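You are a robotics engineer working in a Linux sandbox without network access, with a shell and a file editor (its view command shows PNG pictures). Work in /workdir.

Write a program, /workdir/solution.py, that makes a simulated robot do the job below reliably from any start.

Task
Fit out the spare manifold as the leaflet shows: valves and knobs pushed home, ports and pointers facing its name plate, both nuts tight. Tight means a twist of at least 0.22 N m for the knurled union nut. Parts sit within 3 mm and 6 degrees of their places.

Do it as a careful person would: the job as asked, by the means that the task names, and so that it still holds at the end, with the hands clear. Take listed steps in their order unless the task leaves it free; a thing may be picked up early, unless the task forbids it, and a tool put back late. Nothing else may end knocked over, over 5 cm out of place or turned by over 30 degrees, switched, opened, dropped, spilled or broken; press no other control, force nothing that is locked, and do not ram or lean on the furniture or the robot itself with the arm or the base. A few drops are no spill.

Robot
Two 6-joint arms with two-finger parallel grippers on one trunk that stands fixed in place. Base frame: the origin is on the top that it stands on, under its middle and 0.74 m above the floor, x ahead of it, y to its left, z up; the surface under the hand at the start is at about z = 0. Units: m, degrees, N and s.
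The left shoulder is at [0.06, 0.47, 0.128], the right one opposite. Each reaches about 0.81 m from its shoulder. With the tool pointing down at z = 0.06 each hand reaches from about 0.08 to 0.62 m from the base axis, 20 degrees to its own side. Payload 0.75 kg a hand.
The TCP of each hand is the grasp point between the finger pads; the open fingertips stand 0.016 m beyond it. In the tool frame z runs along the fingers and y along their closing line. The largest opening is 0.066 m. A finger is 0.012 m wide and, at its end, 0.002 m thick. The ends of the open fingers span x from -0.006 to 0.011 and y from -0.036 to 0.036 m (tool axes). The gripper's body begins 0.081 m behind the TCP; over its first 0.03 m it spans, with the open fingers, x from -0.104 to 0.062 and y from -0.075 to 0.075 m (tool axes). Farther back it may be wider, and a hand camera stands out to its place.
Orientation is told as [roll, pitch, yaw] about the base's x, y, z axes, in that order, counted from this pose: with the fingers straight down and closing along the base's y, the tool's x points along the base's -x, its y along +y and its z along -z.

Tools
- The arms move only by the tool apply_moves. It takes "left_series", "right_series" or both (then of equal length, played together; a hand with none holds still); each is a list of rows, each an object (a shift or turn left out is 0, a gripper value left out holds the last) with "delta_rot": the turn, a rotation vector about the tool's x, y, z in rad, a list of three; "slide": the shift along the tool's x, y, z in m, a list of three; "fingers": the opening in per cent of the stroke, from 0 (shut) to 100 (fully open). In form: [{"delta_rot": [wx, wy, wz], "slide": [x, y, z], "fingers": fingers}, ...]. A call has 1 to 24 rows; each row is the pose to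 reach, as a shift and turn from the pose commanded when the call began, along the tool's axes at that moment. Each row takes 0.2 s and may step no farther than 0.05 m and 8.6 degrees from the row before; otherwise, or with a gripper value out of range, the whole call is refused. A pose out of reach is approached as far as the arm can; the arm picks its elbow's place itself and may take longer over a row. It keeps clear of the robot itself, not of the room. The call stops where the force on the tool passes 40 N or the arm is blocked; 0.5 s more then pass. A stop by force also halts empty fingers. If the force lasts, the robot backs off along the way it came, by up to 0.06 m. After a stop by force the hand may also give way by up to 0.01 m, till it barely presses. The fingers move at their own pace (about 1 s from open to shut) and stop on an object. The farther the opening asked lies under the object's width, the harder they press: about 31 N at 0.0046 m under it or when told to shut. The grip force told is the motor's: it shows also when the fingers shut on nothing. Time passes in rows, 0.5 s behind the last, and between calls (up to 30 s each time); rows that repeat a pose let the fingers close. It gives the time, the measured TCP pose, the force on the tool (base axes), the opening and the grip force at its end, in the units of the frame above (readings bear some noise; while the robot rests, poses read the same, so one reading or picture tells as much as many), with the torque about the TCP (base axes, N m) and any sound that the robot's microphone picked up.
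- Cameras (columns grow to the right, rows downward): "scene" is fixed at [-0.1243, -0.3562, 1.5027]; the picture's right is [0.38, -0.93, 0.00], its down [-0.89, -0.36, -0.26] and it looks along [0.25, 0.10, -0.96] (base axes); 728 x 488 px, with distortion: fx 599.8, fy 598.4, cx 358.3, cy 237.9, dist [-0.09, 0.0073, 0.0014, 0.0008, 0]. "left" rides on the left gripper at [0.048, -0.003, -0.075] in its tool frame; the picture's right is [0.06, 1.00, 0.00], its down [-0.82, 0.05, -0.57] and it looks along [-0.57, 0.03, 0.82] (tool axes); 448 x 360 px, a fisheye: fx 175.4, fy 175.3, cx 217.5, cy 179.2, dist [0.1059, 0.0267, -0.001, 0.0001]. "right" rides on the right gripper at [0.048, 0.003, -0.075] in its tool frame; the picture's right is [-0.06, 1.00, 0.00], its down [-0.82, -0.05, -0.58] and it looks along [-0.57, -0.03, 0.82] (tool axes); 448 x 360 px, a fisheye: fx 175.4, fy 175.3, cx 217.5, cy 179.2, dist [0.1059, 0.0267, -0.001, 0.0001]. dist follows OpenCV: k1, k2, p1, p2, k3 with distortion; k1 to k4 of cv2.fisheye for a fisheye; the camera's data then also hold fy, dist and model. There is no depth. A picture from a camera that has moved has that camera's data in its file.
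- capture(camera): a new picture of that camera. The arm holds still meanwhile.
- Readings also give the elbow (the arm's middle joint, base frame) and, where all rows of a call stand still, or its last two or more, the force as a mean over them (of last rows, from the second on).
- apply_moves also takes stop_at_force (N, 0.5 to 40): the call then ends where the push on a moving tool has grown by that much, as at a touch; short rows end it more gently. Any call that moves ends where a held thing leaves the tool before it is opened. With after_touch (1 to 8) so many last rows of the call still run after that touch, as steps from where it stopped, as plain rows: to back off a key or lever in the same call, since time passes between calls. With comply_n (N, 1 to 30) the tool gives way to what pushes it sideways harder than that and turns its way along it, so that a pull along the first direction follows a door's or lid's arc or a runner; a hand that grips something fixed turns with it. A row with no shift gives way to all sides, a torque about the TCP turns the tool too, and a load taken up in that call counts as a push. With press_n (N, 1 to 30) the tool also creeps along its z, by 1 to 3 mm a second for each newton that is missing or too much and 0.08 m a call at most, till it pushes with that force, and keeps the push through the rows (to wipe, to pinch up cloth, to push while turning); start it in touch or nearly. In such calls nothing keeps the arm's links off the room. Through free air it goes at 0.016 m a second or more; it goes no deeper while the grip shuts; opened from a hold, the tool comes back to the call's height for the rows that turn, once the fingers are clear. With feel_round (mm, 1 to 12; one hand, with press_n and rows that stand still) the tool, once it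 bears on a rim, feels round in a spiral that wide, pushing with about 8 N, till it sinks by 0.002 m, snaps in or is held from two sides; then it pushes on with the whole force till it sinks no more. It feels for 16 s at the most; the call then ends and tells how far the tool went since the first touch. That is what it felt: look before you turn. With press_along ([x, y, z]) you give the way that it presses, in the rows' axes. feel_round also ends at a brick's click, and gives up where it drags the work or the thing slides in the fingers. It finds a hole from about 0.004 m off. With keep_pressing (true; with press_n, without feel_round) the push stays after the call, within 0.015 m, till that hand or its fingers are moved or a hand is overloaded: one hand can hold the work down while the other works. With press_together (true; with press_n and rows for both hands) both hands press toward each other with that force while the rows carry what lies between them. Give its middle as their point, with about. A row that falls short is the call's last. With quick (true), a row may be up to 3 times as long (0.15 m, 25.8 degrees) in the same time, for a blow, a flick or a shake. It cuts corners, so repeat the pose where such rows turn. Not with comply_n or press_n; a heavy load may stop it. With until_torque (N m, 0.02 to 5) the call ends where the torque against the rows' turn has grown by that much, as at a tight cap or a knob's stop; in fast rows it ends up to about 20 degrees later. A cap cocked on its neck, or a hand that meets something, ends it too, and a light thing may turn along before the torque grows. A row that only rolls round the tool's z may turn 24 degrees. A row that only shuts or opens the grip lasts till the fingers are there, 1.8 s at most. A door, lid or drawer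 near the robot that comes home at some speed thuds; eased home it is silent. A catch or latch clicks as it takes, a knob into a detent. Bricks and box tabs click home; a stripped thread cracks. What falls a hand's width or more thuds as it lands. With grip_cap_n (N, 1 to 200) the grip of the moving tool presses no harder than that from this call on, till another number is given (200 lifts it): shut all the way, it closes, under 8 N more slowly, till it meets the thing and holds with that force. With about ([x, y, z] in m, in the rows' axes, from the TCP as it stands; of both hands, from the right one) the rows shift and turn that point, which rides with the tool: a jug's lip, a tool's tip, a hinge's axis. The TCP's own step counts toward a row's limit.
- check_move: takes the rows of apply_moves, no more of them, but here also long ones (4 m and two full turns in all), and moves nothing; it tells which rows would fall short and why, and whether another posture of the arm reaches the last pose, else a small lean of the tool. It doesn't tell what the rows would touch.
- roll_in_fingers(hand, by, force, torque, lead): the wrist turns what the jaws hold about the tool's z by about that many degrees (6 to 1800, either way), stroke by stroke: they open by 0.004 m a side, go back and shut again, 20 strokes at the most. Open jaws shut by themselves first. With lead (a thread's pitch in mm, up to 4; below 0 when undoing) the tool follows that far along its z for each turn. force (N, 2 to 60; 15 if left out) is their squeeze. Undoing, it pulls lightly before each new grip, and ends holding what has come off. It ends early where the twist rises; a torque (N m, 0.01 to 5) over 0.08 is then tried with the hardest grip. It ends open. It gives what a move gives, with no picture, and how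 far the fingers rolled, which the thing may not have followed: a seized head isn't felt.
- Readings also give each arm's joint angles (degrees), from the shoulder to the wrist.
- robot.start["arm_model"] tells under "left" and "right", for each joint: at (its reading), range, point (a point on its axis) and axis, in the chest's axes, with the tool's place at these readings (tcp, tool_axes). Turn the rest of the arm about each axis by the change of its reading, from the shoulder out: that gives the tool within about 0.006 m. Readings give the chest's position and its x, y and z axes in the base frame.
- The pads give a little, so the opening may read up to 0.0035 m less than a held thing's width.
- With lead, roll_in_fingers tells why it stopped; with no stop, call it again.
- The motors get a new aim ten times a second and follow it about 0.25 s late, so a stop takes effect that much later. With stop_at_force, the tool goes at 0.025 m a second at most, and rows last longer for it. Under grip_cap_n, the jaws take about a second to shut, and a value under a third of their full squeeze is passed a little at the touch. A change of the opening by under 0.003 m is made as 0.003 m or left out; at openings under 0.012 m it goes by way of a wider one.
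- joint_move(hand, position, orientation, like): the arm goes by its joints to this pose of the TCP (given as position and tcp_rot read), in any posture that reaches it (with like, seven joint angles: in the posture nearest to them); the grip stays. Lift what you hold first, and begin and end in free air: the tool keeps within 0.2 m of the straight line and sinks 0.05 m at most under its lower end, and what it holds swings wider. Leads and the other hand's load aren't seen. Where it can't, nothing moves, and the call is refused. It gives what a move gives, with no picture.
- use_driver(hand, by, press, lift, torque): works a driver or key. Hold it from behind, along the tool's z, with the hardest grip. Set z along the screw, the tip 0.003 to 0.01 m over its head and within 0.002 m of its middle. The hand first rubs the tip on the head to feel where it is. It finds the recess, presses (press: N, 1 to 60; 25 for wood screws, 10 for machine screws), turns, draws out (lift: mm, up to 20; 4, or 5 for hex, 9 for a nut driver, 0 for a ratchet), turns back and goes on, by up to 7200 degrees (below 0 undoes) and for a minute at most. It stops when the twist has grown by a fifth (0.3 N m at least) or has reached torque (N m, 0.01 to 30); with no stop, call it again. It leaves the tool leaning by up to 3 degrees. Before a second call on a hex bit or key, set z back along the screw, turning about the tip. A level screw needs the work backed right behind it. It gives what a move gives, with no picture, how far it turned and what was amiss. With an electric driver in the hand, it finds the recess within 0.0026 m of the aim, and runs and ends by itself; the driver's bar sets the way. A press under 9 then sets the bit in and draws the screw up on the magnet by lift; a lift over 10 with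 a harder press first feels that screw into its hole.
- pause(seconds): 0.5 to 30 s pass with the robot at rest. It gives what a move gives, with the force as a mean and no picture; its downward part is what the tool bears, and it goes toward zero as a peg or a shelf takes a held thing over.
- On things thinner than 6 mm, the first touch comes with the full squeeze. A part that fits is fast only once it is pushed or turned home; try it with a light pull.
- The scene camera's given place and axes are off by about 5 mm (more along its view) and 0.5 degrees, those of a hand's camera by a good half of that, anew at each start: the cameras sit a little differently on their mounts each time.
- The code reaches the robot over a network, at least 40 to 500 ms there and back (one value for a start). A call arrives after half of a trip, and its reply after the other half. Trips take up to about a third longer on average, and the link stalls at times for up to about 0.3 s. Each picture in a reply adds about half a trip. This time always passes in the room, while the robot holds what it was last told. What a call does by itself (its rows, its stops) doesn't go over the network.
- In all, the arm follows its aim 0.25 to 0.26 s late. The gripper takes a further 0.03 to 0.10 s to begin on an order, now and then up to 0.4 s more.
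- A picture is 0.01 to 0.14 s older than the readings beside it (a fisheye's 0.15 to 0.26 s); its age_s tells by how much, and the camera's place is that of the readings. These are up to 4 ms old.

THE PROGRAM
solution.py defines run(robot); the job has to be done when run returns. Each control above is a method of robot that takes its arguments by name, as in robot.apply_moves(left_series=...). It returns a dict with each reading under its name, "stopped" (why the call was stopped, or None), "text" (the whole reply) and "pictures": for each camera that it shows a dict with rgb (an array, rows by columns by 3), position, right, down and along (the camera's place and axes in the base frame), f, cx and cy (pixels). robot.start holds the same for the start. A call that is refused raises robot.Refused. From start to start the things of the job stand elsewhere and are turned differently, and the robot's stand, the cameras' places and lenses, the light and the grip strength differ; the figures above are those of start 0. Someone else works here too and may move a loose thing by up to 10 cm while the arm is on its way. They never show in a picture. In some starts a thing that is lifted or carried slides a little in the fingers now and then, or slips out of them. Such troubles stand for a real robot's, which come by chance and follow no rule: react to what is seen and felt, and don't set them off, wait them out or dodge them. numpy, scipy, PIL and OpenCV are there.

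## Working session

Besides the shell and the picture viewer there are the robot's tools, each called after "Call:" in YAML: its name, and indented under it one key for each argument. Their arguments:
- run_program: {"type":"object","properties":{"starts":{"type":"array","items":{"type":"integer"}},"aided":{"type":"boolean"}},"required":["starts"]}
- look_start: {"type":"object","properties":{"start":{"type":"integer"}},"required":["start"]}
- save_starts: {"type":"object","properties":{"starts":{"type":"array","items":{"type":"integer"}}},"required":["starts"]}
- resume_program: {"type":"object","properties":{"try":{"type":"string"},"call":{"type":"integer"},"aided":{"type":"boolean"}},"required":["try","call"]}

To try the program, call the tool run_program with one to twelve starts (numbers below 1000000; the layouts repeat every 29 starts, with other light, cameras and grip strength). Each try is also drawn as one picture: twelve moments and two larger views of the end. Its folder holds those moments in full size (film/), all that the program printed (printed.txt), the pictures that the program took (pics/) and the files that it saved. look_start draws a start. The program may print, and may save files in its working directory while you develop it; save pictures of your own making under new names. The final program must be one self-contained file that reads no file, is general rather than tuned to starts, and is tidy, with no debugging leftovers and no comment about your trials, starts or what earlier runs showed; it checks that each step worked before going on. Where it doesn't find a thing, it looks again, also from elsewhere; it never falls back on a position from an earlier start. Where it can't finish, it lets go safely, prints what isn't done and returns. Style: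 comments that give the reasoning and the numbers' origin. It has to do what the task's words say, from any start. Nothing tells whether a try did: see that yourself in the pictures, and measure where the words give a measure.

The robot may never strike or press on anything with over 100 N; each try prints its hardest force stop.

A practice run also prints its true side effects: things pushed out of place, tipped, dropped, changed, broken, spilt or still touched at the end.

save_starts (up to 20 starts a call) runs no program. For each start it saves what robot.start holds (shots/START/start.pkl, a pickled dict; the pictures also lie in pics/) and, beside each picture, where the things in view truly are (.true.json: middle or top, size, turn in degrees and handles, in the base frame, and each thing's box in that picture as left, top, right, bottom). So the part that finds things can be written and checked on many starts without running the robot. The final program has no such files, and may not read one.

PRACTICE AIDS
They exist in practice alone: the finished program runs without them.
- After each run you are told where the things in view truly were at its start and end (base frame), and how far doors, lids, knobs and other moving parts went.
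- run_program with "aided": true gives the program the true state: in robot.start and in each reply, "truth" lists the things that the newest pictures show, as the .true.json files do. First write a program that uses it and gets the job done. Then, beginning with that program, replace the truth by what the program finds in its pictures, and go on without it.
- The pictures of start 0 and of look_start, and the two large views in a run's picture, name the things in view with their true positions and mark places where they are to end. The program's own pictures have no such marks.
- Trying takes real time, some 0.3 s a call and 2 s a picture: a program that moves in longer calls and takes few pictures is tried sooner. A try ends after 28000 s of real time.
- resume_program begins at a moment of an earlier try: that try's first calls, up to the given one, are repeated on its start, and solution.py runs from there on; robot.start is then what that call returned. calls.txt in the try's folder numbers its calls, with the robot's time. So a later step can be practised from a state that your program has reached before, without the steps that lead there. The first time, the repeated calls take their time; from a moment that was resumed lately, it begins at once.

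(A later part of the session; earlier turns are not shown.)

```bash
cd /workdir; cat src/h_survey.py src/i_plan.py src/c_parts.py
```

```text
# ---------------------------------------------------------------------------------------------
# The survey: where the manifold stands, how far the arms' readings are off, and what lies around.
# ---------------------------------------------------------------------------------------------

def find_manifold(view):
    """The manifold in the scene camera's picture; it is searched across all that both hands can reach."""
    fitted = []
    for x, y in itertools.product((0.24, 0.32), np.arange(-0.3, 0.3, 0.06)):
        guess = MANIFOLD.at(shift(x, y))
        if view.shows(view.project(guess.middle)):
            guess = sweep([view], guess, guess.pose, spread_of((28, 24, 12), (0.3, 0.3, 4)), count=1000)[0]
            fitted.append(fit([view], guess, known_to((30, 30, 8), (0.4, 0.4, 5)), (4, 2, 2)))
    return best_of(fitted)


def find_bench(room):
    """Park the arms, find the manifold and set up the bench frame; gives the scene camera's view."""
    for arm in room.arms:
        arm.jump_to(room.parked(arm))
    for _ in range(3):
        room.link.call('pause', seconds=0.5)
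        view = View(room.link.picture('scene'))
        view.arms = [arm.body(with_hand=True) for arm in room.arms]
        seen = find_manifold(view)
        if seen.share > 0.45:
            break
    else:
        raise Trouble('the manifold was not found')
    base = inv(shift(*seen.pose[:2, 3]) @ yaw(heading(seen.pose[:3, 0])))
    for arm in room.arms:
        arm.base = base
    view.pose = inv(seen.pose) @ view.pose
    view.arms = [arm.body(with_hand=True) for arm in room.arms]
    mast = Thing('mast', Shape(20).lathe([(50, 0), (50, 45), (36, 70), (36, 900)]), base)
    room.fixed = [MANIFOLD, mast] + [arm.foot() for arm in room.arms]
    return view


def calibration_views(room, arm):
    """Look at the manifold's nearer half from five sides."""
    views = []
    for y, slant in ((0.1, 0), (0.14, 30), (0.05, 30), (0.12, 40), (0.08, 20)):
        view = room.look_at(np.array([0, arm.side * y, 0.09]), 0.22, [arm], views, slant * DEG)
        views += [view] if view else []
    return views


def bench_views(room, arm, distance, xs, ys, slant=0.0):
    """Look down on this arm's side of the bench, patch by patch in a zigzag."""
    views = []
    for column, y in enumerate(np.array(ys) * arm.side):
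        for x in xs[::(-1) ** column]:
            point = np.array([x, y, 0])
            ways = [norm(point - a.shoulder[:3, 3]) for a in (arm, room.other(arm))]
            tall = [thing for thing in room.fixed if thing.kind in ('mast', 'arm', 'leaflet')]
            if (y or ways[0] <= ways[1]) and gaps(point + 0.015 * EZ, tall) > 0:
                views.append(room.look_at(point, distance, [arm], slant=slant))
    return [view for view in views if view]


def survey(room):
    views = [find_bench(room)]
    # Nothing on the bench reaches up to the hands if they keep out of this, even 30 mm off their readings.
    unexplored = Shape().bulk((-400, -900, 0), (600, 1200, 160)).bulk((280, -900, 0), (600, 1200, 300))
    room.fixed.append(Thing('unexplored', unexplored, np.eye(4)))
    for arm in room.arms:
        own = calibration_views(room, arm) + bench_views(room, arm, 0.3, (-0.19, 0, 0.17), (0, 0.22, 0.44))
        for view in own:
            arm.place_camera(view)
        views += own
    room.fixed.pop()
    return views


def find_scenery(room, views):
    """Boards, leaflets and the like, each fitted to the four views that show most of it; if need be, the search widens."""
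    for thing, (x, y, degrees) in make_scenery():
        shown = sorted(views, key=lambda view: -len(Edges(view, thing, room.fixed, gap=7.0).points))[:4]
        fitted = []
        for wider, count in ((1, 6000), (2.5, 30000)):
            spread = spread_of((x * wider, y * wider, 0.5), (0.1, 0.1, degrees * wider))
            fitted += [fit(shown, guess, loosely(guess, (8, 8, 1.5), (0.3, 0.3, 3)), (5, 3, 2), room.fixed)
                       for guess in sweep(shown, thing, shift(*thing.middle), spread, room.fixed, count)[:4]]
            if best_of(fitted).share > 0.5:
                break
        if best_of(fitted).share > 0.4:
            room.fixed.append(best_of(fitted))


def missing(room, kinds=COUNTS):
    """Those of the kinds of which not all parts are known."""
    known = [part.kind for part in room.parts + [arm.load for arm in room.arms if arm.load]]
    return [kind for kind in kinds if known.count(kind) < COUNTS[kind]]


def close_views(room, point, distance, count):
    views = []
    for slant in (10, 30, 30)[:count]:
        view = room.look_at(point, distance, unlike=views, slant=slant * DEG)
        views += [view] if view else []
    return views


def search(room, views, low=(-0.32, -0.6), high=(0.38, 0.62)):
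    """Find the missing parts in that area of these views; a doubtful place is looked at more closely."""
    maps = {}

    def accept(part, least):
        if sureness(part) > least and missing(room, [part.kind]) and possible(part, room.things()):
            room.parts.append(part)
            for bench in maps.values():
                bench.erase(part)
            return True
        return False

    for kinds in (['valve'], ['nut'], ['knob'], ['plug', 'ring'], ['nipple']):
        doubtful = []
        for n, level in enumerate(LEVELS):
            if not missing(room, kinds):
                break
            if level not in maps:
                maps[level] = BenchMap(views, low, high, level, room.things())
            for guesses in maps[level].guesses(missing(room, kinds)):
                part = recognise(views, guesses, room.things())
                if not accept(part, 1):
                    doubtful.append((part, guesses))
                if not missing(room, kinds) or len(doubtful) >= 5 * (n + 1):
                    break
        for part, guesses in sorted(doubtful, key=lambda pair: -sureness(pair[0]))[:4]:
            if missing(room, kinds) and sureness(part) > 0.4 and possible(part, room.things()):
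                close = close_views(room, part.middle, 0.19, 2)
                accept(recognise(close, guesses, room.things(), part), 0.85)


def search_near(room, point):
    """Look for missing parts round this place; one that someone has moved is within 0.1 m."""
    point = point * (1, 1, 0)
    search(room, close_views(room, point, 0.25, 3), point[:2] - 0.17, point[:2] + 0.17)


def search_again(room, attempt):
    """Go over the whole bench anew, each time from other places and at another slant."""
    dx, dy = ((0, 0.1), (0.06, 0), (-0.03, 0.05))[attempt % 3]
    xs, ys = np.array([-0.24, -0.09, 0.09, 0.24]) + dx, np.array([0, 0.18, 0.36]) + dy
    arms = sorted(room.arms, key=lambda arm: arm is not room.working)
    search(room, [view for arm in arms for view in bench_views(room, arm, 0.25, xs, ys, attempt % 3 * 12 * DEG)])
# ---------------------------------------------------------------------------------------------
# Planning: which hand takes a part, by which grasp, and where it sets it down.
# ---------------------------------------------------------------------------------------------

BACK, LIFT = 0.055, 0.05                       # the hand comes and goes along its z; a part is lifted straight up
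NARROW, WIDE = 8 * MM, 16 * MM                 # how much wider than the part the fingers open
# The round bands by which a part can be held, in mm: place along its axis (or another), width, how
# far the fingertips reach past that axis; and a cost for those that hold it less well.
BANDS = {'ring': [(0, 26, 4, 0), (0, 26, 2.5, 0.8)], 'nut': [(15, 40, 8, 0), (17, 40, 4, 1)],
         'plug': [(25, 13.9, 8, 0), (25, 13.9, 4.5, 0.6), (33, 13.9, 4.5, 1.2)],
         'nipple': [(25, 13.4, 8, 0), (25, 13.4, 4.5, 0.6), (32, 13, 4.5, 1.2)],
         'valve': [(14, 30, 8, 0), (7, 30, 7, 0.6), (14, 30, 3.5, 1), (70, 30, 7, 0.8), (44, 28, 7, 1.5, SIDE_PORT)],
         'knob': [(7, 28.8, 5.5, 0), (7, 28.8, 3.5, 1), (-12, 9.5, 4.5, 1.5)]}
GRASP = np.dtype([('pose', float, (4, 4)), ('band', float, (4, 4)), ('width', float), ('cost', float)])
TURNS = np.arange(-165, 181, 15) * DEG


def grasp_table(poses, width, band=np.eye(4), cost=0.0):
    """Grasps as records: the tool's and the band's poses in the part's axes, the band's width, and the cost."""
    table = np.zeros(len(poses), GRASP)
    table['pose'], table['band'], table['width'], table['cost'] = poses, band, width, cost
    return table


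@functools.cache
def grasps_of(kind):
    """The fingers close across a band, from any side and at any lean to its axis, wherever they clear the part itself."""
    side, lean = (a.ravel() for a in np.meshgrid(TURNS, TURNS))
    part, tables = [Thing(kind, SHAPES[kind], np.eye(4))], []
    for height, width, reach, cost, *axis in BANDS[kind]:
        band = (axis[0] if axis else np.eye(4)) @ shift(z=height * MM)
        poses = band @ yaw(side) @ pitch(np.pi + lean) @ shift(-PAD_X * MM, 0, (reach - TIP_Z) * MM)
        # A lean above 0 puts the camera on the side of the part's foot, where it sees less of the seat.
        table = grasp_table(poses, width * MM, band, cost + 0.3 * ramp(abs(lean), 0, np.pi / 2) * (1 + (lean > 0)))
        for wider, back, least in ((0, 0, -0.3), (NARROW, 0, 2), (NARROW, 12, 2), (NARROW, 24, 2)):
            hand = np.vstack([fingers_at(width * MM + wider), BODY])
            table = table[gaps(placed(table['pose'] @ shift(z=-back * MM), hand), part, bench=False).min(1) > least * MM]
        tables.append(table)
    return np.concatenate(tables)


def hold_costs(arm, poses, grasps, things, lift=LIFT):
    """What it costs to hold a part at each of the poses (rows) by each of the grasps (columns); inf where it can't be."""
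    tools = (poses[:, None] @ grasps['pose']).reshape(-1, 4, 4)
    widths = np.tile(grasps['width'], len(poses)) + NARROW
    cost = np.full(len(tools), np.inf)
    downward = np.flatnonzero(tools[:, 2, 2] < 0.05)
    for some in np.array_split(downward, len(downward) // 400 + 1):
        q = arm.solve(tools[some])
        some, q = some[joint_margin(q) > 0], q[joint_margin(q) > 0]
        some = some[arm.room_at(q, widths[some], things) > 0.3 * MM]
        # The way in along the tool's z, and the way up.
        way = np.concatenate([tools[some, None] @ shift(z=-BACK * np.array([0.07, 0.25, 0.6, 1])),
                              shift(z=lift * np.array([0.4, 1])) @ tools[some, None]], 1)
        q = arm.solve(way)
        spare = arm.room_at(q, widths[some, None], things).min(1)
        smooth = np.ptp(q, axis=1).max(1) < 40 * DEG
        total = strain(q).max(1) + 4 * ramp(spare, 9 * MM, 0) ** 2 + 0.6 * ramp(tools[some, 2, 2], -1, 0)
        cost[some] = np.where(smooth & (spare > 0.3 * MM), total, np.inf)
    return cost.reshape(len(poses), len(grasps))


def holds_of(room, part, things):
    """Each arm with the best grasps by which it can take the part, the taking added to their cost."""
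    holds = []
    for arm in room.arms:
        grasps = grasps_of(part.kind).copy()
        grasps['cost'] += hold_costs(arm, part.pose[None], grasps, things)[0]
        grasps = grasps[np.argsort(grasps['cost'])[:150]]
        holds.append((arm, grasps[np.isfinite(grasps['cost'])]))
    return holds


def taking_cost(holds):
    return min(grasps['cost'].min(initial=np.inf) for _, grasps in holds)


class Goals:
    """Poses at which a part may be let go, each with a cost; above them by entry, it can first touch something."""

    def __init__(self, poses, costs, entry):
        self.poses, self.costs, self.entry = poses, costs, entry

    def rate(self, arm, grasps, things):
        return hold_costs(arm, self.poses, grasps, things, self.entry + 0.015) + self.costs[:, None] + grasps['cost']


class Plan:
    def __init__(self, cost=np.inf, arm=None, grasp=None, goals=None):
        self.cost, self.arm, self.grasp, self.goals = cost, arm, grasp, goals


def cheapest(plans):
    return min(plans, key=lambda plan: plan.cost, default=Plan())


def direct_plan(room, holds, goals, things):
    """The best way to one of the goals; holds lists the arms, each with the grasps that it could have."""
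    plans = []
    for arm, grasps in holds:
        costs = goals.rate(arm, grasps, things).min(0, initial=np.inf)
        if len(costs):
            plans.append(Plan(costs.min() + 0.3 * (arm is not room.working), arm, grasps[costs.argmin()], goals))
    return cheapest(plans)


def free_places(room, kind, things, off_manifold=0.0, count=300):
    """Random places on the bare bench where such a part could be put down; half of them lie where both hands reach."""
    ways = [way for way in RESTS[kind] if np.isfinite(way[1])]
    # A part that has slid so that it fits none of its rests is lowered as it hangs, as far as the fingers let it.
    ways += [(shift(z=gap) @ grounded(arm.load.at(arm.tool @ arm.load.pose)), 8 + 300 * gap)
             for arm in room.arms if arm.load for gap in (0, 6 * MM, 16 * MM)]
    poses, costs = (np.array(column) for column in zip(*(ways[i] for i in room.random.integers(len(ways), size=4 * count))))
    x, y, turned = room.random.uniform((-0.24, -0.42, -np.pi), (0.2, 0.42, np.pi), (4 * count, 3)).T
    y[::2] = y[::2] / 3 + room.arms[0].base[1, 3]
    poses = shift(x, y) @ yaw(turned) @ poses
    outline = placed(poses, SHAPES[kind].skin[::3, :3]) * (1, 1, 0)
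    spare = np.minimum(*(gaps(outline + z * EZ, things, bench=False).min(1) for z in (3 * MM, 30 * MM)))
    free = np.flatnonzero((spare > 10 * MM) & (abs(x) > 2.5 * off_manifold))[:count]
    return Goals(poses[free], costs[free] + ramp(spare[free], 20 * MM, 10 * MM), 3 * MM)


def staging_plan(room, kind, holds, goals, things):
    """The best way to put a part down so that it can be taken on to the goals, by either hand and a new grasp."""
    places = free_places(room, kind, things)
    there = np.min([places.rate(arm, grasps, things).min(1, initial=np.inf) for arm, grasps in holds], 0)
    shoulder = min((arm.shoulder[:3, 3] for arm in room.arms), key=lambda at: norm(at - goals.poses[0, :3, 3]))
    too_far = 20 * np.maximum(norm(places.poses[:, :3, 3] - shoulder) - 0.52, 0)
    best = np.argsort(there + too_far)[:min(np.isfinite(there).sum(), 40)]
    onward = [15 + too_far[best]]                # where no grasp leads on, it has at least come nearer
    for arm in room.arms:
        take = hold_costs(arm, places.poses[best], grasps_of(kind), things)
        used = np.flatnonzero(np.isfinite(take).any(0))
        onward.append((take[:, used] + goals.rate(arm, grasps_of(kind)[used], things).min(0)).min(1, initial=np.inf))
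    # Each further grasp is one more chance of a slip.
    return direct_plan(room, holds, Goals(places.poses[best], places.costs[best] + np.min(onward, 0) + 2, places.entry), things)


def plan_for(room, kind, holds, goals, things):
    plan = direct_plan(room, holds, goals, things)
    return plan if plan.cost < 6 else cheapest([plan, staging_plan(room, kind, holds, goals, things)])
# ---------------------------------------------------------------------------------------------
# The things of the job, in mm, as measured in close pictures. The bench frame has its origin
# under the middle of the manifold, y along it to the left, and the name plate towards -x.
# ---------------------------------------------------------------------------------------------

PORT_Y, PORT_TOP = 162.1, 90.0
SPIGOT_YS, COLLAR_TOP = (96, 32, -32, -96), 65.7
VALVE_LENGTH, STEM_LENGTH = 78, 20.8
SIDE_PORT = shift(z=38 * MM) @ pitch(63.1 * DEG)      # a valve's, in its own axes; it slants up towards +x


def make_manifold():
    s = Shape(1.5).box((-44.3, -195.3, 0), (44.3, 195.3, 5.2), DARK).rectangle((-41.3, -65.1), (-28.7, 65.1), 5.6)
    s.lathe([(19.8, -187.5), (23.9, -182.4), (23.9, 182.4), (19.8, 187.5)], (0, 0, 38), about(0, -np.pi / 2))
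    for side in (1, -1):
        s.box((-28, side * 129.2 - 8.2, 5.2), (28, side * 129.2 + 8.2, 35.5), DARK)
        at = (0, side * PORT_Y, 0)
        s.lathe([(13.7, 50), (13.7, 74.6), (14, 74.6), (14, PORT_TOP)], at).circle(9.2, PORT_TOP, at)
        s.circle(2.7, 5.2, (34, side * 183.2, 0)).circle(2.7, 5.2, (-34, side * 183.2, 0))     # screws
    for y in SPIGOT_YS:
        s.lathe([(10.55, 50), (10.55, COLLAR_TOP), (6.27, COLLAR_TOP), (6.27, 85.5), (4.2, 88.3)], (0, y, 0))
    return s


def make_parts():
    ring = Shape(0.7).lathe([(7, -6), (7.6, -5.4), (7.6, 5.4), (7, 6)]).circle(5.7, 6).circle(5.7, -6, normals=((0, -1),) * 2)
    ring.lathe([(9, -2.5), (11.6, -2), (13, -0.6), (13, 0.6), (11.6, 2), (9, 2.5)], paint=RED)
    plug = Shape(0.7).lathe([(13.5, 0), (13.5, 5.9), (6.95, 5.9), (6.95, 39), (6, 40)], paint=RED)
    barbs = [(6.8, 15), (6.2, 22), (6.8, 22), (6.2, 29), (6.8, 29), (5.9, 40)]
    nipple = Shape(0.7).lathe([(13.5, 0), (13.5, 5.8), (6.8, 5.8), *barbs]).circle(3.7, 40)
    nut = Shape(0.7).lathe([(20, 0), (20, 23), (18, 25)], paint=BLUE).circle(8.5, 25, paint=BLUE)
    nut.circle(14.5, 0, normals=((0, -1),) * 2, paint=BLUE)
    valve = Shape(1).lathe([(15, 0), (15, VALVE_LENGTH)], paint=DARK)
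    valve.lathe([(14, 0), (14, 51.9)], SIDE_PORT[:3, 3] / MM, SIDE_PORT[:3, :3], DARK)
    knob = Shape(0.7).lathe([(3.8, -STEM_LENGTH), (4.75, -19.8), (4.75, 0), (14.4, 0), (14.4, 12.6), (10, 17.7)], paint=CREAM)
    knob.box((10, -2.9, 1.5), (25.5, 2.9, 16.8), RED)                               # the pointer, towards +x
    return {'ring': ring, 'plug': plug, 'nipple': nipple, 'nut': nut, 'valve': valve, 'knob': knob}


def make_scenery():
    """What else stands on the bench, each with how widely it is searched from there (mm in x and y, degrees)."""
    fittings = Shape(2).box((-125, -62, 0), (125, 62, 6)).box((23, -54.5, 6), (114, 54.5, 28.5))
    for y in (30, -30):
        fittings.lathe([(12, 6), (12, 15)], (-6, y, 0))
    pins = Shape(2).box((-110, -80, 0), (110, 80, 6))
    for x, y in itertools.product((-72, 28), (36, -36)):
        pins.lathe([(6, 6), (6, 21.5)], (x, y, 0))
    trap = Shape(2).box((-50, -86, 0), (50, 86, 6), DARK).box((-12, -58, 103), (12, 58, 115)).bulk((-36, -78, 6), (36, 78, 45))
    trap.bulk((-30, -50, 45), (30, 50, 100))
    for y in (44, -44):
        trap.lathe([(15, 115), (15, 133)], (0, y, 0), paint=DARK)
    # A leaflet's own z is its sheet's normal; the sheet leans back by 36 degrees over a stand.
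    leaflet = Shape(3).rectangle((0, -210), (297, 210), 0).bulk((0, -210, -160), (327, 210, -0.5))
    leaning = pitch(-54 * DEG)
    return [(Thing('board', fittings, shift(0.055, 0.29)), (18, 22, 6)),
            (Thing('board', pins, shift(0.05, -0.315)), (22, 22, 8)),
            (Thing('cartridge', Shape(1.5).lathe([(20, 0), (20, 55)]), shift(0, 0.42)), (25, 25, 1)),
            (Thing('trap', trap, shift(0, 0.57)), (20, 20, 4)),
            (Thing('leaflet', leaflet, shift(0.235, -0.01) @ leaning), (15, 70, 2.5)),
            (Thing('leaflet', leaflet, shift(0.24, 0.57) @ leaning), (15, 40, 2.5))]


MANIFOLD, SHAPES = Thing('manifold', make_manifold(), np.eye(4)), make_parts()
```

```bash
cd /workdir; cat src/b_shape.py src/d_view.py
```

```text
# ---------------------------------------------------------------------------------------------
# Shapes: unions of cone frusta and boxes, which can tell their visible edges and what they hide.
# ---------------------------------------------------------------------------------------------

STEEL, DARK, RED, BLUE, CREAM = range(5)   # paints


class Shape:
    """Built from sizes in mm; everything it returns is in m, in the shape's own axes."""

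    def __init__(self, spacing=1.0):
        self.spacing = spacing
        self.cones = np.zeros((0, 17))     # rotation (9), origin (3), r0, z0, r1, z1, paint
        self.boxes = np.zeros((0, 7))      # middle (3), half sizes (3), paint
        self.marks = np.zeros((0, 13))     # fixed edge points: place, tangent, two face normals, paint

    def _mark(self, points, tangents, normal_a, normal_b, paint):
        columns = np.broadcast_arrays(points * MM, tangents, normal_a, normal_b)
        self.marks = np.vstack([self.marks, np.c_[np.hstack(columns), np.full(len(points), paint)]])
        return self

    def circle(self, r, z, at=(0, 0, 0), R=np.eye(3), normals=((0, 1), (0, 1)), paint=STEEL):
        """A round edge; normals are those of its two faces as (outward, upward)."""
        n = max(8, int(2 * np.pi * r / self.spacing))
        phi = np.arange(n) * 2 * np.pi / n
        out = np.c_[np.cos(phi), np.sin(phi), np.zeros(n)] @ R.T
        faces = [a * out + b * R[:, 2] for a, b in normals]
        return self._mark(at + r * out + z * R[:, 2], np.cross(R[:, 2], out), *faces, paint)

    def line(self, a, b, normal_a=EZ, normal_b=EZ, paint=STEEL):
        a, b = np.array(a, float), np.array(b, float)
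        n = max(2, int(norm(b - a) / self.spacing))
        return self._mark(a + (np.arange(n)[:, None] + 0.5) / n * (b - a), unit(b - a), normal_a, normal_b, paint)

    def rectangle(self, low, high, z):
        corners = [(low[0], low[1], z), (high[0], low[1], z), (high[0], high[1], z), (low[0], high[1], z)]
        for a, b in zip(corners, corners[1:] + corners[:1]):
            self.line(a, b)
        return self

    def lathe(self, profile, at=(0, 0, 0), R=np.eye(3), paint=STEEL):
        """A turned body about z from (radius, height) corners, listed from the bottom up."""
        corners = np.array([(0, profile[0][1]), *profile, (0, profile[-1][1])], float)
        normals = unit(np.diff(corners, axis=0)[:, ::-1] * [1, -1])
        for i, (r, z) in enumerate(corners[1:-1]):
            self.circle(r, z, at, R, normals[i:i + 2], paint)
        for a, b in zip(corners, corners[1:]):
            if b[1] > a[1]:
                self.cones = np.vstack([self.cones, np.r_[R.ravel(), np.r_[at, a, b] * MM, paint]])
        return self

    def rod(self, a, b, r):
        return self.lathe([(r, 0), (r, norm(b - a))], a, swing(EZ, unit(b - a)))

    def bulk(self, low, high, paint=STEEL):
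        """A box that takes up room but shows no edges."""
        self.boxes = np.vstack([self.boxes, np.r_[np.add(low, high) / 2 * MM, np.subtract(high, low) / 2 * MM, paint]])
        return self

    def box(self, low, high, paint=STEEL):
        middle, half = np.add(low, high) / 2, np.subtract(high, low) / 2
        for along, u, v in ((EX, EY, EZ), (EY, EZ, EX), (EZ, EX, EY)):
            for su, sv in itertools.product((1, -1), repeat=2):
                c = middle + (su * u + sv * v) * half
                self.line(c - along * half, c + along * half, su * u, sv * v, paint)
        return self.bulk(low, high, paint)

    def _frusta(self):
        return self.cones[:, :9].reshape(-1, 3, 3), self.cones[:, 9:12], *self.cones[:, 12:].T

    def _outlines(self, eye):
        """Points on the lines along which the frusta turn away from the eye."""
        R, origin, r0, z0, r1, z1, paint = self._frusta()
        e = np.einsum('mij,mi->mj', R, eye - origin)
        slope = (r1 - r0) / (z1 - z0)
        cosine = (r0 + slope * (e[:, 2] - z0)) / np.maximum(np.hypot(e[:, 0], e[:, 1]), 1e-9)
        counts = np.where(abs(cosine) < 0.98, np.round((z1 - z0) / (self.spacing * MM)), 0).astype(int)
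        m = np.repeat(np.arange(len(counts)), counts)
        part = (np.arange(len(m)) - (np.cumsum(counts) - counts)[m] + 0.5) / counts[m]
        m, part, side = np.r_[m, m], np.r_[part, part], np.repeat([1, -1], len(m))
        phi = heading(e[m]) + side * np.arccos(cosine[m])
        out, up = np.cos(phi)[:, None] * R[m, :, 0] + np.sin(phi)[:, None] * R[m, :, 1], R[m, :, 2]
        rise, k = (part * (z1 - z0)[m])[:, None], slope[m, None]
        points = origin[m] + (r0[m, None] + k * rise) * out + (z0[m, None] + rise) * up
        return points, unit(up + k * out), unit(out - k * up), paint[m]

    def edges(self, eye):
        """Edge points that face the eye: places, tangents, outward normals (0 at creases), paints."""
        P, a, b = self.marks[:, :3], self.marks[:, 6:9], self.marks[:, 9:12]
        sight = unit(eye - P)
        fa, fb = np.sum(a * sight, 1), np.sum(b * sight, 1)
        outline = fa * fb < 0
        # A blunt crease, or one on a dark thing, shows too little contrast to be of use.
        crisp = (np.sum(a * b, 1) < 0.65) & (self.marks[:, 12] != DARK)
        keep = (np.maximum(fa, fb) > 0) & (outline | crisp | np.all(a == b, 1))
        fixed = P[keep], self.marks[keep, 3:6], ((a + b) * outline[:, None])[keep], self.marks[keep, 12]
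        return [np.concatenate(pair) for pair in zip(fixed, self._outlines(eye))]

    def depths(self, eye, directions, grow=0.0):
        """How far along each ray it enters each frustum and box, grown by that much; inf for a miss."""
        R, origin, r0, z0, r1, z1, _ = self._frusta()
        ex, ey, ez = np.einsum('mij,mi->jm', R, eye - origin)
        dx, dy, dz = (directions @ R[:, :, i].T for i in range(3))
        dz = np.where(abs(dz) < 1e-9, 1e-9, dz)
        ta, tb = (z0 - max(grow, 0) - ez) / dz, (z1 + max(grow, 0) - ez) / dz
        near, away = np.maximum(np.minimum(ta, tb), 0), np.maximum(ta, tb)
        slope = (r1 - r0) / (z1 - z0)
        radius, widening = r0 + grow + slope * (ez - z0), slope * dz
        # Inside the endless cone, a t^2 + 2 b t + c is negative.
        a, b = dx * dx + dy * dy - widening ** 2, dx * ex + dy * ey - radius * widening
        c = ex * ex + ey * ey - radius ** 2
        root = b * b - a * c
        side = np.where(root > 0, c / (np.sqrt(abs(root)) - b + 1e-15), -1)
        entry = np.where((a * near + 2 * b) * near + c < 0, near, side)
        found = [np.where((near <= entry) & (entry < away), entry, np.inf)]
        safe = np.where(abs(directions) < 1e-9, 1e-9, directions)
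        for box in self.boxes:
            middle, half = (box[:3] - eye) / safe, (box[3:6] + grow) / abs(safe)
            entry = np.maximum((middle - half).max(1), 0)
            found.append(np.where(entry < (middle + half).min(1), entry, np.inf))
        return np.column_stack(found)

    def paints_seen(self, eye, directions):
        """The paint that each ray meets first; -1 for a miss."""
        depths = self.depths(eye, directions)
        paints = np.r_[self.cones[:, -1], self.boxes[:, -1]].astype(int)
        return np.where(np.isfinite(depths.min(1)), paints[depths.argmin(1)], -1)

    def distances(self, points):
        """How far each point lies outside each frustum and box (below 0: inside)."""
        R, origin, r0, z0, r1, z1, _ = self._frusta()
        x, y, z = (points @ R[:, :, i].T - np.sum(origin * R[:, :, i], 1) for i in range(3))
        out, up, dr, dz = np.sqrt(x * x + y * y) - r0, z - z0, r1 - r0, z1 - z0
        along = np.clip((out * dr + up * dz) / (dr * dr + dz * dz), 0, 1)
        aside, past = out - along * dr, np.maximum(-up, up - dz)
        to_side, to_end = aside ** 2 + (up - along * dz) ** 2, np.maximum(out - dr * (2 * up > dz), 0) ** 2 + past ** 2
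        found = [np.sqrt(np.minimum(to_side, to_end)) * np.where((aside < 0) & (past < 0), -1, 1)]
        for box in self.boxes:
            beyond = abs(points - box[:3]) - box[3:6]
            found.append(norm(np.maximum(beyond, 0)) + np.minimum(beyond.max(1), 0))
        return np.column_stack(found)

    def bounds(self):
        """The middle and the half sizes of a box round the shape."""
        middles, halves = self.boxes[:, :3], self.boxes[:, 3:6]
        points = np.vstack([self.marks[:, :3], middles - halves, middles + halves])
        return (points.min(0) + points.max(0)) / 2, np.ptp(points, axis=0) / 2

    def skin(self):
        """Points spread over the shape's surface, some 7 mm apart, each with its paint."""
        found = []
        for R, origin, r0, z0, r1, z1, paint in zip(*self._frusta()):
            for part in np.linspace(0, 1, int((z1 - z0) / (9 * MM)) + 2):
                r, z = r0 + part * (r1 - r0), z0 + part * (z1 - z0)
                found += [(*(origin + R @ (r * np.cos(phi), r * np.sin(phi), z)), paint) for phi in np.arange(12) * 30 * DEG]
        for box in self.boxes:
            found += [(*(box[:3] + box[3:6] * signs), box[6]) for signs in itertools.product((-1, 0, 1), repeat=3)]
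        found = np.array(found)
        found = found[self.distances(found[:, :3]).min(1) > -0.5 * MM]
        return found[np.unique(np.round(found[:, :3] / (4 * MM)), axis=0, return_index=True)[1]]


class Thing:
    """A shape at a pose."""

    def __init__(self, kind, shape, T):
        self.kind, self.shape, self.pose = kind, shape, T
        self.troubles, self.looked_after = 0, False

    @property
    def middle(self):
        return apply(self.pose, self.shape.bounds[0])

    @property
    def radius(self):
        return norm(self.shape.bounds[1])

    @property
    def skin(self):
        return apply(self.pose, self.shape.skin[:, :3])

    def at(self, T):
        return Thing(self.kind, self.shape, T)


def first_hits(things, eye, rays, grow=0.0):
    """How far along each ray the nearest of the things lies; inf where it meets none."""
    found = np.full(len(rays), np.inf)
    for thing in things:
        way, radius = thing.middle - eye, thing.radius + 2 * abs(grow)
        near = np.flatnonzero(way @ way - np.maximum(rays @ way, 0) ** 2 < radius ** 2)
        if len(near):
            R = thing.pose[:3, :3]
            depths = thing.shape.depths((eye - thing.pose[:3, 3]) @ R, rays[near] @ R, grow)
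            found[near] = np.minimum(found[near], depths.min(1, initial=np.inf))
    return found


def hidden(things, eye, points, grow=0.0):
    """Which of the points the things hide from the eye."""
    return first_hits(things, eye, unit(points - eye), grow) < norm(points - eye) - 0.8 * MM


def gaps(spheres, things, bench=True):
    """How far each point, or sphere (x, y, z, radius), is from the things and the bench top, up to 20 mm."""
    flat = spheres.reshape(-1, spheres.shape[-1])
    centres, radii = np.ascontiguousarray(flat[:, :3]), flat[:, 3:].sum(1)
    found = np.minimum(centres[:, 2] - radii if bench else np.ones(len(flat)), 20 * MM)
    for thing in things:
        middle, half = thing.shape.bounds
        R, origin = thing.pose[:3, :3], thing.pose[:3, 3]
        near = np.arange(len(flat))
        for axis in (2, 0, 1):
            along = centres[near] @ R[:, axis] - origin @ R[:, axis]
            near = near[abs(along - middle[axis]) - half[axis] - radii[near] < found[near]]
        if len(near):
            distances = thing.shape.distances((centres[near] - origin) @ R).min(1)
            found[near] = np.minimum(found[near], distances - radii[near])
    return found.reshape(spheres.shape[:-1])
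# ---------------------------------------------------------------------------------------------
# Pictures, and fitting a shape's edges to them.
# ---------------------------------------------------------------------------------------------

class View:
    """One picture with its lens. pose is the camera's: x right, y down, z along the view."""

    def __init__(self, picture):
        self.rgb = picture['rgb']
        u, _, v = np.linalg.svd(np.array([picture['right'], picture['down'], picture['along']], float).T)
        self.pose = pose(u @ v, picture['position'])
        self.focal = np.array([picture['f'], picture['fy']], np.float32)
        self.centre = np.array([picture['cx'], picture['cy']], np.float32)
        self.dist = [float(k) for k in picture['dist']]
        self.fisheye = picture['model'] == 'fisheye'
        self.arms = []                                           # the arms as they stood in it
        self.clear = np.zeros(self.rgb.shape[:2], np.uint8)      # 1 where the room can be seen
        self.clear[3:-3, 3:-3] = 1
        if self.fisheye:                                         # black beyond 228 px from the middle
            rows, columns = np.indices(self.clear.shape)
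            self.clear[np.hypot(columns - self.centre[0], rows - self.centre[1]) > 218] = 0

    @property
    def eye(self):
        return self.pose[:3, 3]

    def pixels(self, X):
        """Where points given in the camera's axes show."""
        x, y, z, k = X[..., 0], X[..., 1], X[..., 2], self.dist
        if self.fisheye:
            r = np.maximum(np.sqrt(x * x + y * y), 1e-9)
            t = np.arctan2(r, z)
            s = t * t
            scale = t * (1 + s * (k[0] + s * (k[1] + s * (k[2] + s * k[3])))) / r
            a, b = x * scale, y * scale
        else:
            x, y = x / z, y / z
            s = x * x + y * y
            scale = 1 + s * (k[0] + s * (k[1] + s * k[4]))
            a = x * scale + 2 * k[2] * x * y + k[3] * (s + 2 * x * x)
            b = y * scale + 2 * k[3] * x * y + k[2] * (s + 2 * y * y)
        return np.stack([a, b], -1) * self.focal + self.centre

    def project(self, points):
        return self.pixels(apply(inv(self.pose), points))

    def rays(self, uv):
        """The directions, in the room, in which these pixels look."""
        m = (np.asarray(uv, float) - self.centre) / self.focal
        if self.fisheye:
            r = np.maximum(norm(m), 1e-9)[..., None]
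            t = np.linspace(0, 1.5, 300)
            t = np.interp(r, t * np.polyval([*self.dist[3::-1], 1], t * t), t)
            X = np.concatenate([m / r * np.sin(t), np.cos(t)], -1)
        else:
            X = np.concatenate([m, np.ones_like(m[..., :1])], -1)
            for _ in range(6):
                X[..., :2] += m - (self.pixels(X) - self.centre) / self.focal
        return unit(X) @ self.pose[:3, :3].T

    def shows(self, uv):
        return sample(self.clear, uv, cv2.INTER_NEAREST) > 0

    @functools.lru_cache(maxsize=6)
    def slopes(self):
        """The slopes of the light across and down, and the gain that turns them into grey levels.
        The lens blurs light, not grey levels, so only the squared picture is steepest at an edge's true place."""
        light = cv2.GaussianBlur(np.square(self.rgb, dtype=np.float32), (0, 0), 0.6)
        gain = 0.5 / np.sqrt(light @ np.full(3, 1 / 3, np.float32) + 100)
        return cv2.Scharr(light, -1, 1, 0, scale=1 / 32), cv2.Scharr(light, -1, 0, 1, scale=1 / 32), gain

    def tones(self):
        """Logarithms of red over green, blue over green and brightness, counted from the grey bench."""
        r, g, b = cv2.split(np.log(cv2.GaussianBlur(self.rgb.astype(np.float32), (0, 0), 0.5) + 6))
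        bright = (self.clear > 0) & (g >= np.percentile(g[self.clear > 0][::7], 40))
        # The colour casts stay within these bounds; the blue board and the green table don't.
        grey = bright & (abs(b - r) < 0.27) & (r + b - 2 * g > -0.2)
        return [tone - np.median(tone[grey if grey.any() else bright][::7]) for tone in (r - g, b - g, g)]

    def paints(self):
        """For each paint and pixel, how well the two agree (0 to 255); steel has no colour of its own."""
        red, blue, light = self.tones()
        is_red = ramp(red, 0.15, 0.35) * ramp(blue + 1.3 * red, -0.2, 0)
        is_blue = ramp(blue - red, 0.55, 0.75)
        is_cream = ramp(-blue, 0.06, 0.13) * ramp(blue, -0.7, -0.5) * ramp(red, -0.1, -0.04) * (1 - is_red)
        is_dark = ramp(-light, 0.7, 1.1) * ramp(abs(blue - red), 0.35, 0.2)
        layers = [is_dark, is_red, is_blue, is_cream]
        return (255 * np.array([1 - np.max(layers, 0), *layers])).astype(np.uint8)

    def paint_at(self, paint, uv):
        return sample(self.paints[paint], uv) / np.float32(255)


def sample(image, uv, how=cv2.INTER_LINEAR):
    """The image's values at an array of pixel places of any shape; 0 outside."""
    flat = np.asarray(uv, np.float32).reshape(-1, 2)
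    padded = np.zeros((len(flat) // 256 + 1, 256, 2), np.float32)
    padded.reshape(-1, 2)[:len(flat)] = flat.clip(-9, 9999)
    values = cv2.remap(image, padded, None, how).reshape(-1, *image.shape[2:])
    return values[:len(flat)].reshape(np.shape(uv)[:-1] + image.shape[2:])


class Edges:
    """The edges of a thing that a view should show, and the image edges near each."""

    def __init__(self, view, thing, others=(), gap=2.0):
        self.view, self.to_camera = view, inv(view.pose) @ thing.pose
        P, tangents, outward, paint = thing.shape.edges(inv(self.to_camera)[:3, 3])
        uv, in_room = view.pixels(apply(self.to_camera, P)), apply(thing.pose, P)
        keep = np.flatnonzero(view.shows(uv))
        keep = keep[~hidden([thing], view.eye, in_room[keep], -0.25 * MM)]
        keep = keep[np.unique(np.floor(uv[keep] / gap) @ [1, 4096], return_index=True)[1]]
        keep = keep[~hidden([*others, *view.arms], view.eye, in_room[keep], 1.2 * MM)]
        self.points, self.paint, self.uv = P[keep], paint[keep].astype(int), uv[keep]
        self.outline = np.any(outward[keep] != 0, 1)
        # How each point's pixel moves with the point, along the thing's three axes.
        moved = view.pixels(apply(self.to_camera, self.points[:, None] + 1e-5 * np.eye(3)))
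        motion = (moved - self.uv[:, None]) / 1e-5
        self.normals = unit(np.einsum('ni,nij->nj', tangents[keep], motion))[:, ::-1] * [1, -1]
        across = np.einsum('nij,nj->ni', motion, self.normals)
        side = np.where(np.sum(across * outward[keep], 1) < 0, -1, 1)[:, None]
        self.normals *= side
        self.jacobian = np.c_[across, np.cross(self.points, across)] * side    # px across the edge for a unit step

    def search(self, reach, count=4):
        """The strongest image edges within reach across each edge: offsets (px) and strengths (0 to 1)."""
        offsets = np.arange(-reach - 0.5, reach + 0.75, 0.5)
        uv = self.uv[:, None] + offsets[:, None] * self.normals[:, None]
        gx, gy, gain = (sample(image, uv, cv2.INTER_CUBIC) for image in self.view.slopes())
        across = np.sum((gx * self.normals[:, :1, None] + gy * self.normals[:, 1:, None]) ** 2, -1) / 3
        aligned = across / (np.sum(gx * gx + gy * gy, -1) / 3 + 1e-6)
        g = np.sqrt(across)
        before, here, after = g[:, :-2], g[:, 1:-1], g[:, 2:]
        # Grain makes slopes of 1 to 2 grey levels a pixel; from 10 on an edge counts nearly in full.
        contrast = (here * gain[:, 1:-1]) ** 2
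        strength = contrast / (contrast + 5.0 ** 2) * aligned[:, 1:-1] ** 3
        strength *= (here >= before) & (here > after) & self.view.shows(uv[:, 1:-1])
        places = offsets[1:-1] + 0.25 * (before - after) / np.minimum(before - 2 * here + after, -1e-6)
        best = np.argsort(-strength, 1)[:, :count]
        strength = np.take_along_axis(strength, best, 1)
        return np.where(strength > 0, np.take_along_axis(places, best, 1), 0), strength

    def by_colour(self, offsets):
        """Rates image edges: a painted part's outline has that paint inside, and less of it outside."""
        weights = np.ones(offsets.shape)
        for paint in set(self.paint[self.outline]) - {STEEL}:
            these = self.outline & (self.paint == paint)
            uv, normals = self.uv[these, None], self.normals[these, None]
            inside, outside = (self.view.paint_at(paint, uv + (offsets[these, :, None] + px) * normals) for px in (-1.7, 2.2))
            weights[these] = 0.1 + 0.9 * ramp(inside - outside, 0, 0.4)
        return weights


EDGE_NOISE = 1.2   # px; some 0.3 px at each point, but neighbours err alike


def fit(views, thing, stiffness, reaches=(8, 4, 2), others=(), prior=None):
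    """A copy of the thing, moved till its edges lie on those of the pictures.

    stiffness is the information matrix of the pose prior (the thing's if left out), in its own axes.
    The copy tells the share of its edge points that found an edge, and the pictures' information matrix.
    """
    prior = thing.pose if prior is None else prior
    thing = thing.at(thing.pose)
    for reach in reaches:
        thing.share, thing.information, gathered = 0.0, np.zeros((6, 6)), []
        for view in views:
            edges = Edges(view, thing, others, gap=2.0 if reach < 5 else 3.0)
            if len(edges.points) >= 8:
                offsets, strength = edges.search(reach)
                if thing.kind in SHAPES:
                    strength *= edges.by_colour(offsets)
                gathered.append((edges.jacobian, offsets, strength))
        if not gathered:
            break
        J, offsets, strength = (np.concatenate(arrays) for arrays in zip(*gathered))
        pull, step = stiffness @ step_between(thing.pose, prior), np.zeros(6)
        # Each point is drawn to the image edges near it, within a window that narrows as the pose settles.
        for sigma in np.geomspace(reach / 2, max(0.5, reach / 5), 8):
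            likely = strength * np.exp(-0.5 * ((offsets - (J @ step)[:, None]) / sigma) ** 2)
            total = likely.sum(1)
            found, sure = (likely * offsets).sum(1) / (total + 1e-12), total / (total + 0.12)
            weight = sure / max(EDGE_NOISE, sigma) ** 2
            thing.information = J.T @ (J * weight[:, None])
            step = np.linalg.solve(thing.information + stiffness, J.T @ (weight * found) + pull)
        thing.pose, thing.share = nudged(thing.pose, step), sure.mean()
    return thing


@functools.lru_cache(maxsize=3)
def edge_maps(view):
    """For eight directions, how near each pixel is to an edge across that direction."""
    gx, gy, gain = view.slopes()
    xx, xy, yy = ((a * b) @ np.full(3, 1 / 3, np.float32) * gain ** 2 for a, b in ((gx, gx), (gx, gy), (gy, gy)))
    maps = []
    for phi in np.arange(8) * np.pi / 8:
        c, s = np.float32(np.cos(phi)), np.float32(np.sin(phi))
        across = c * c * xx + 2 * c * s * xy + s * s * yy
        strength = across / (across + 6.0 ** 2) * np.square(np.square(across / (xx + yy + 1e-6))) * view.clear
        maps.append(cv2.GaussianBlur(cv2.dilate(strength, np.ones((3, 3))), (0, 0), 2))
    return np.array(maps)


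def sweep(views, thing, pivot, spread, others=(), count=3000):
    """Copies of the thing worth fitting, best first: it is tried at random steps of that spread in the axes of pivot."""
    prepared = []
    for view in views:
        edges = Edges(view, thing, others, gap=7.0)
        bins = np.round(heading(edges.normals) * 8 / np.pi).astype(int) % 8
        # Long parallel edges would outvote the few that fix the place along them.
        weight = (np.bincount(bins, minlength=8)[bins] + 10.0) ** -0.5
        prepared.append((view, apply(inv(pivot) @ thing.pose, edges.points), bins, weight, edge_maps(view)))

    def rate(steps):
        poses = pose(about(2, steps[:, 5]) @ about(1, steps[:, 4]) @ about(0, steps[:, 3]), steps[:, :3])
        score = 0
        for view, points, bins, weight, maps in prepared:
            T = (inv(view.pose) @ pivot @ poses).astype(np.float32)
            uv = view.pixels(points.astype(np.float32) @ T[:, :3, :3].transpose(0, 2, 1) + T[:, None, :3, 3])
            uv = np.round(uv.clip(0, np.float32(maps.shape[:0:-1]) - 1)).astype(int)
            score = score + maps[bins, uv[..., 1], uv[..., 0]] @ weight
        return score, poses

    random = np.random.default_rng(0)
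    steps = random.normal(size=(count, 6)) * spread
    steps = steps[np.argsort(-np.concatenate([rate(some)[0] for some in np.array_split(steps, count // 500)]))[:8]]
    for scale in (0.25, 0.12, 0.06):
        tries = steps[:, None] + random.normal(size=(len(steps), 60, 6)) * spread * scale
        tries[:, 0] = steps
        steps = tries[np.arange(len(steps)), rate(tries.reshape(-1, 6))[0].reshape(len(steps), -1).argmax(1)]
    scores, poses = rate(steps)
    return [thing.at(pivot @ T @ inv(pivot) @ thing.pose) for T in poses[np.argsort(-scores)]]


def best_of(fitted):
    return max(fitted, key=lambda thing: thing.share)


def loosely(thing, mm, degrees):
    """The information matrix for a thing whose middle and turn are known so well in the room's axes."""
    return known_to(mm, degrees, shift(*-thing.middle) @ thing.pose)
```

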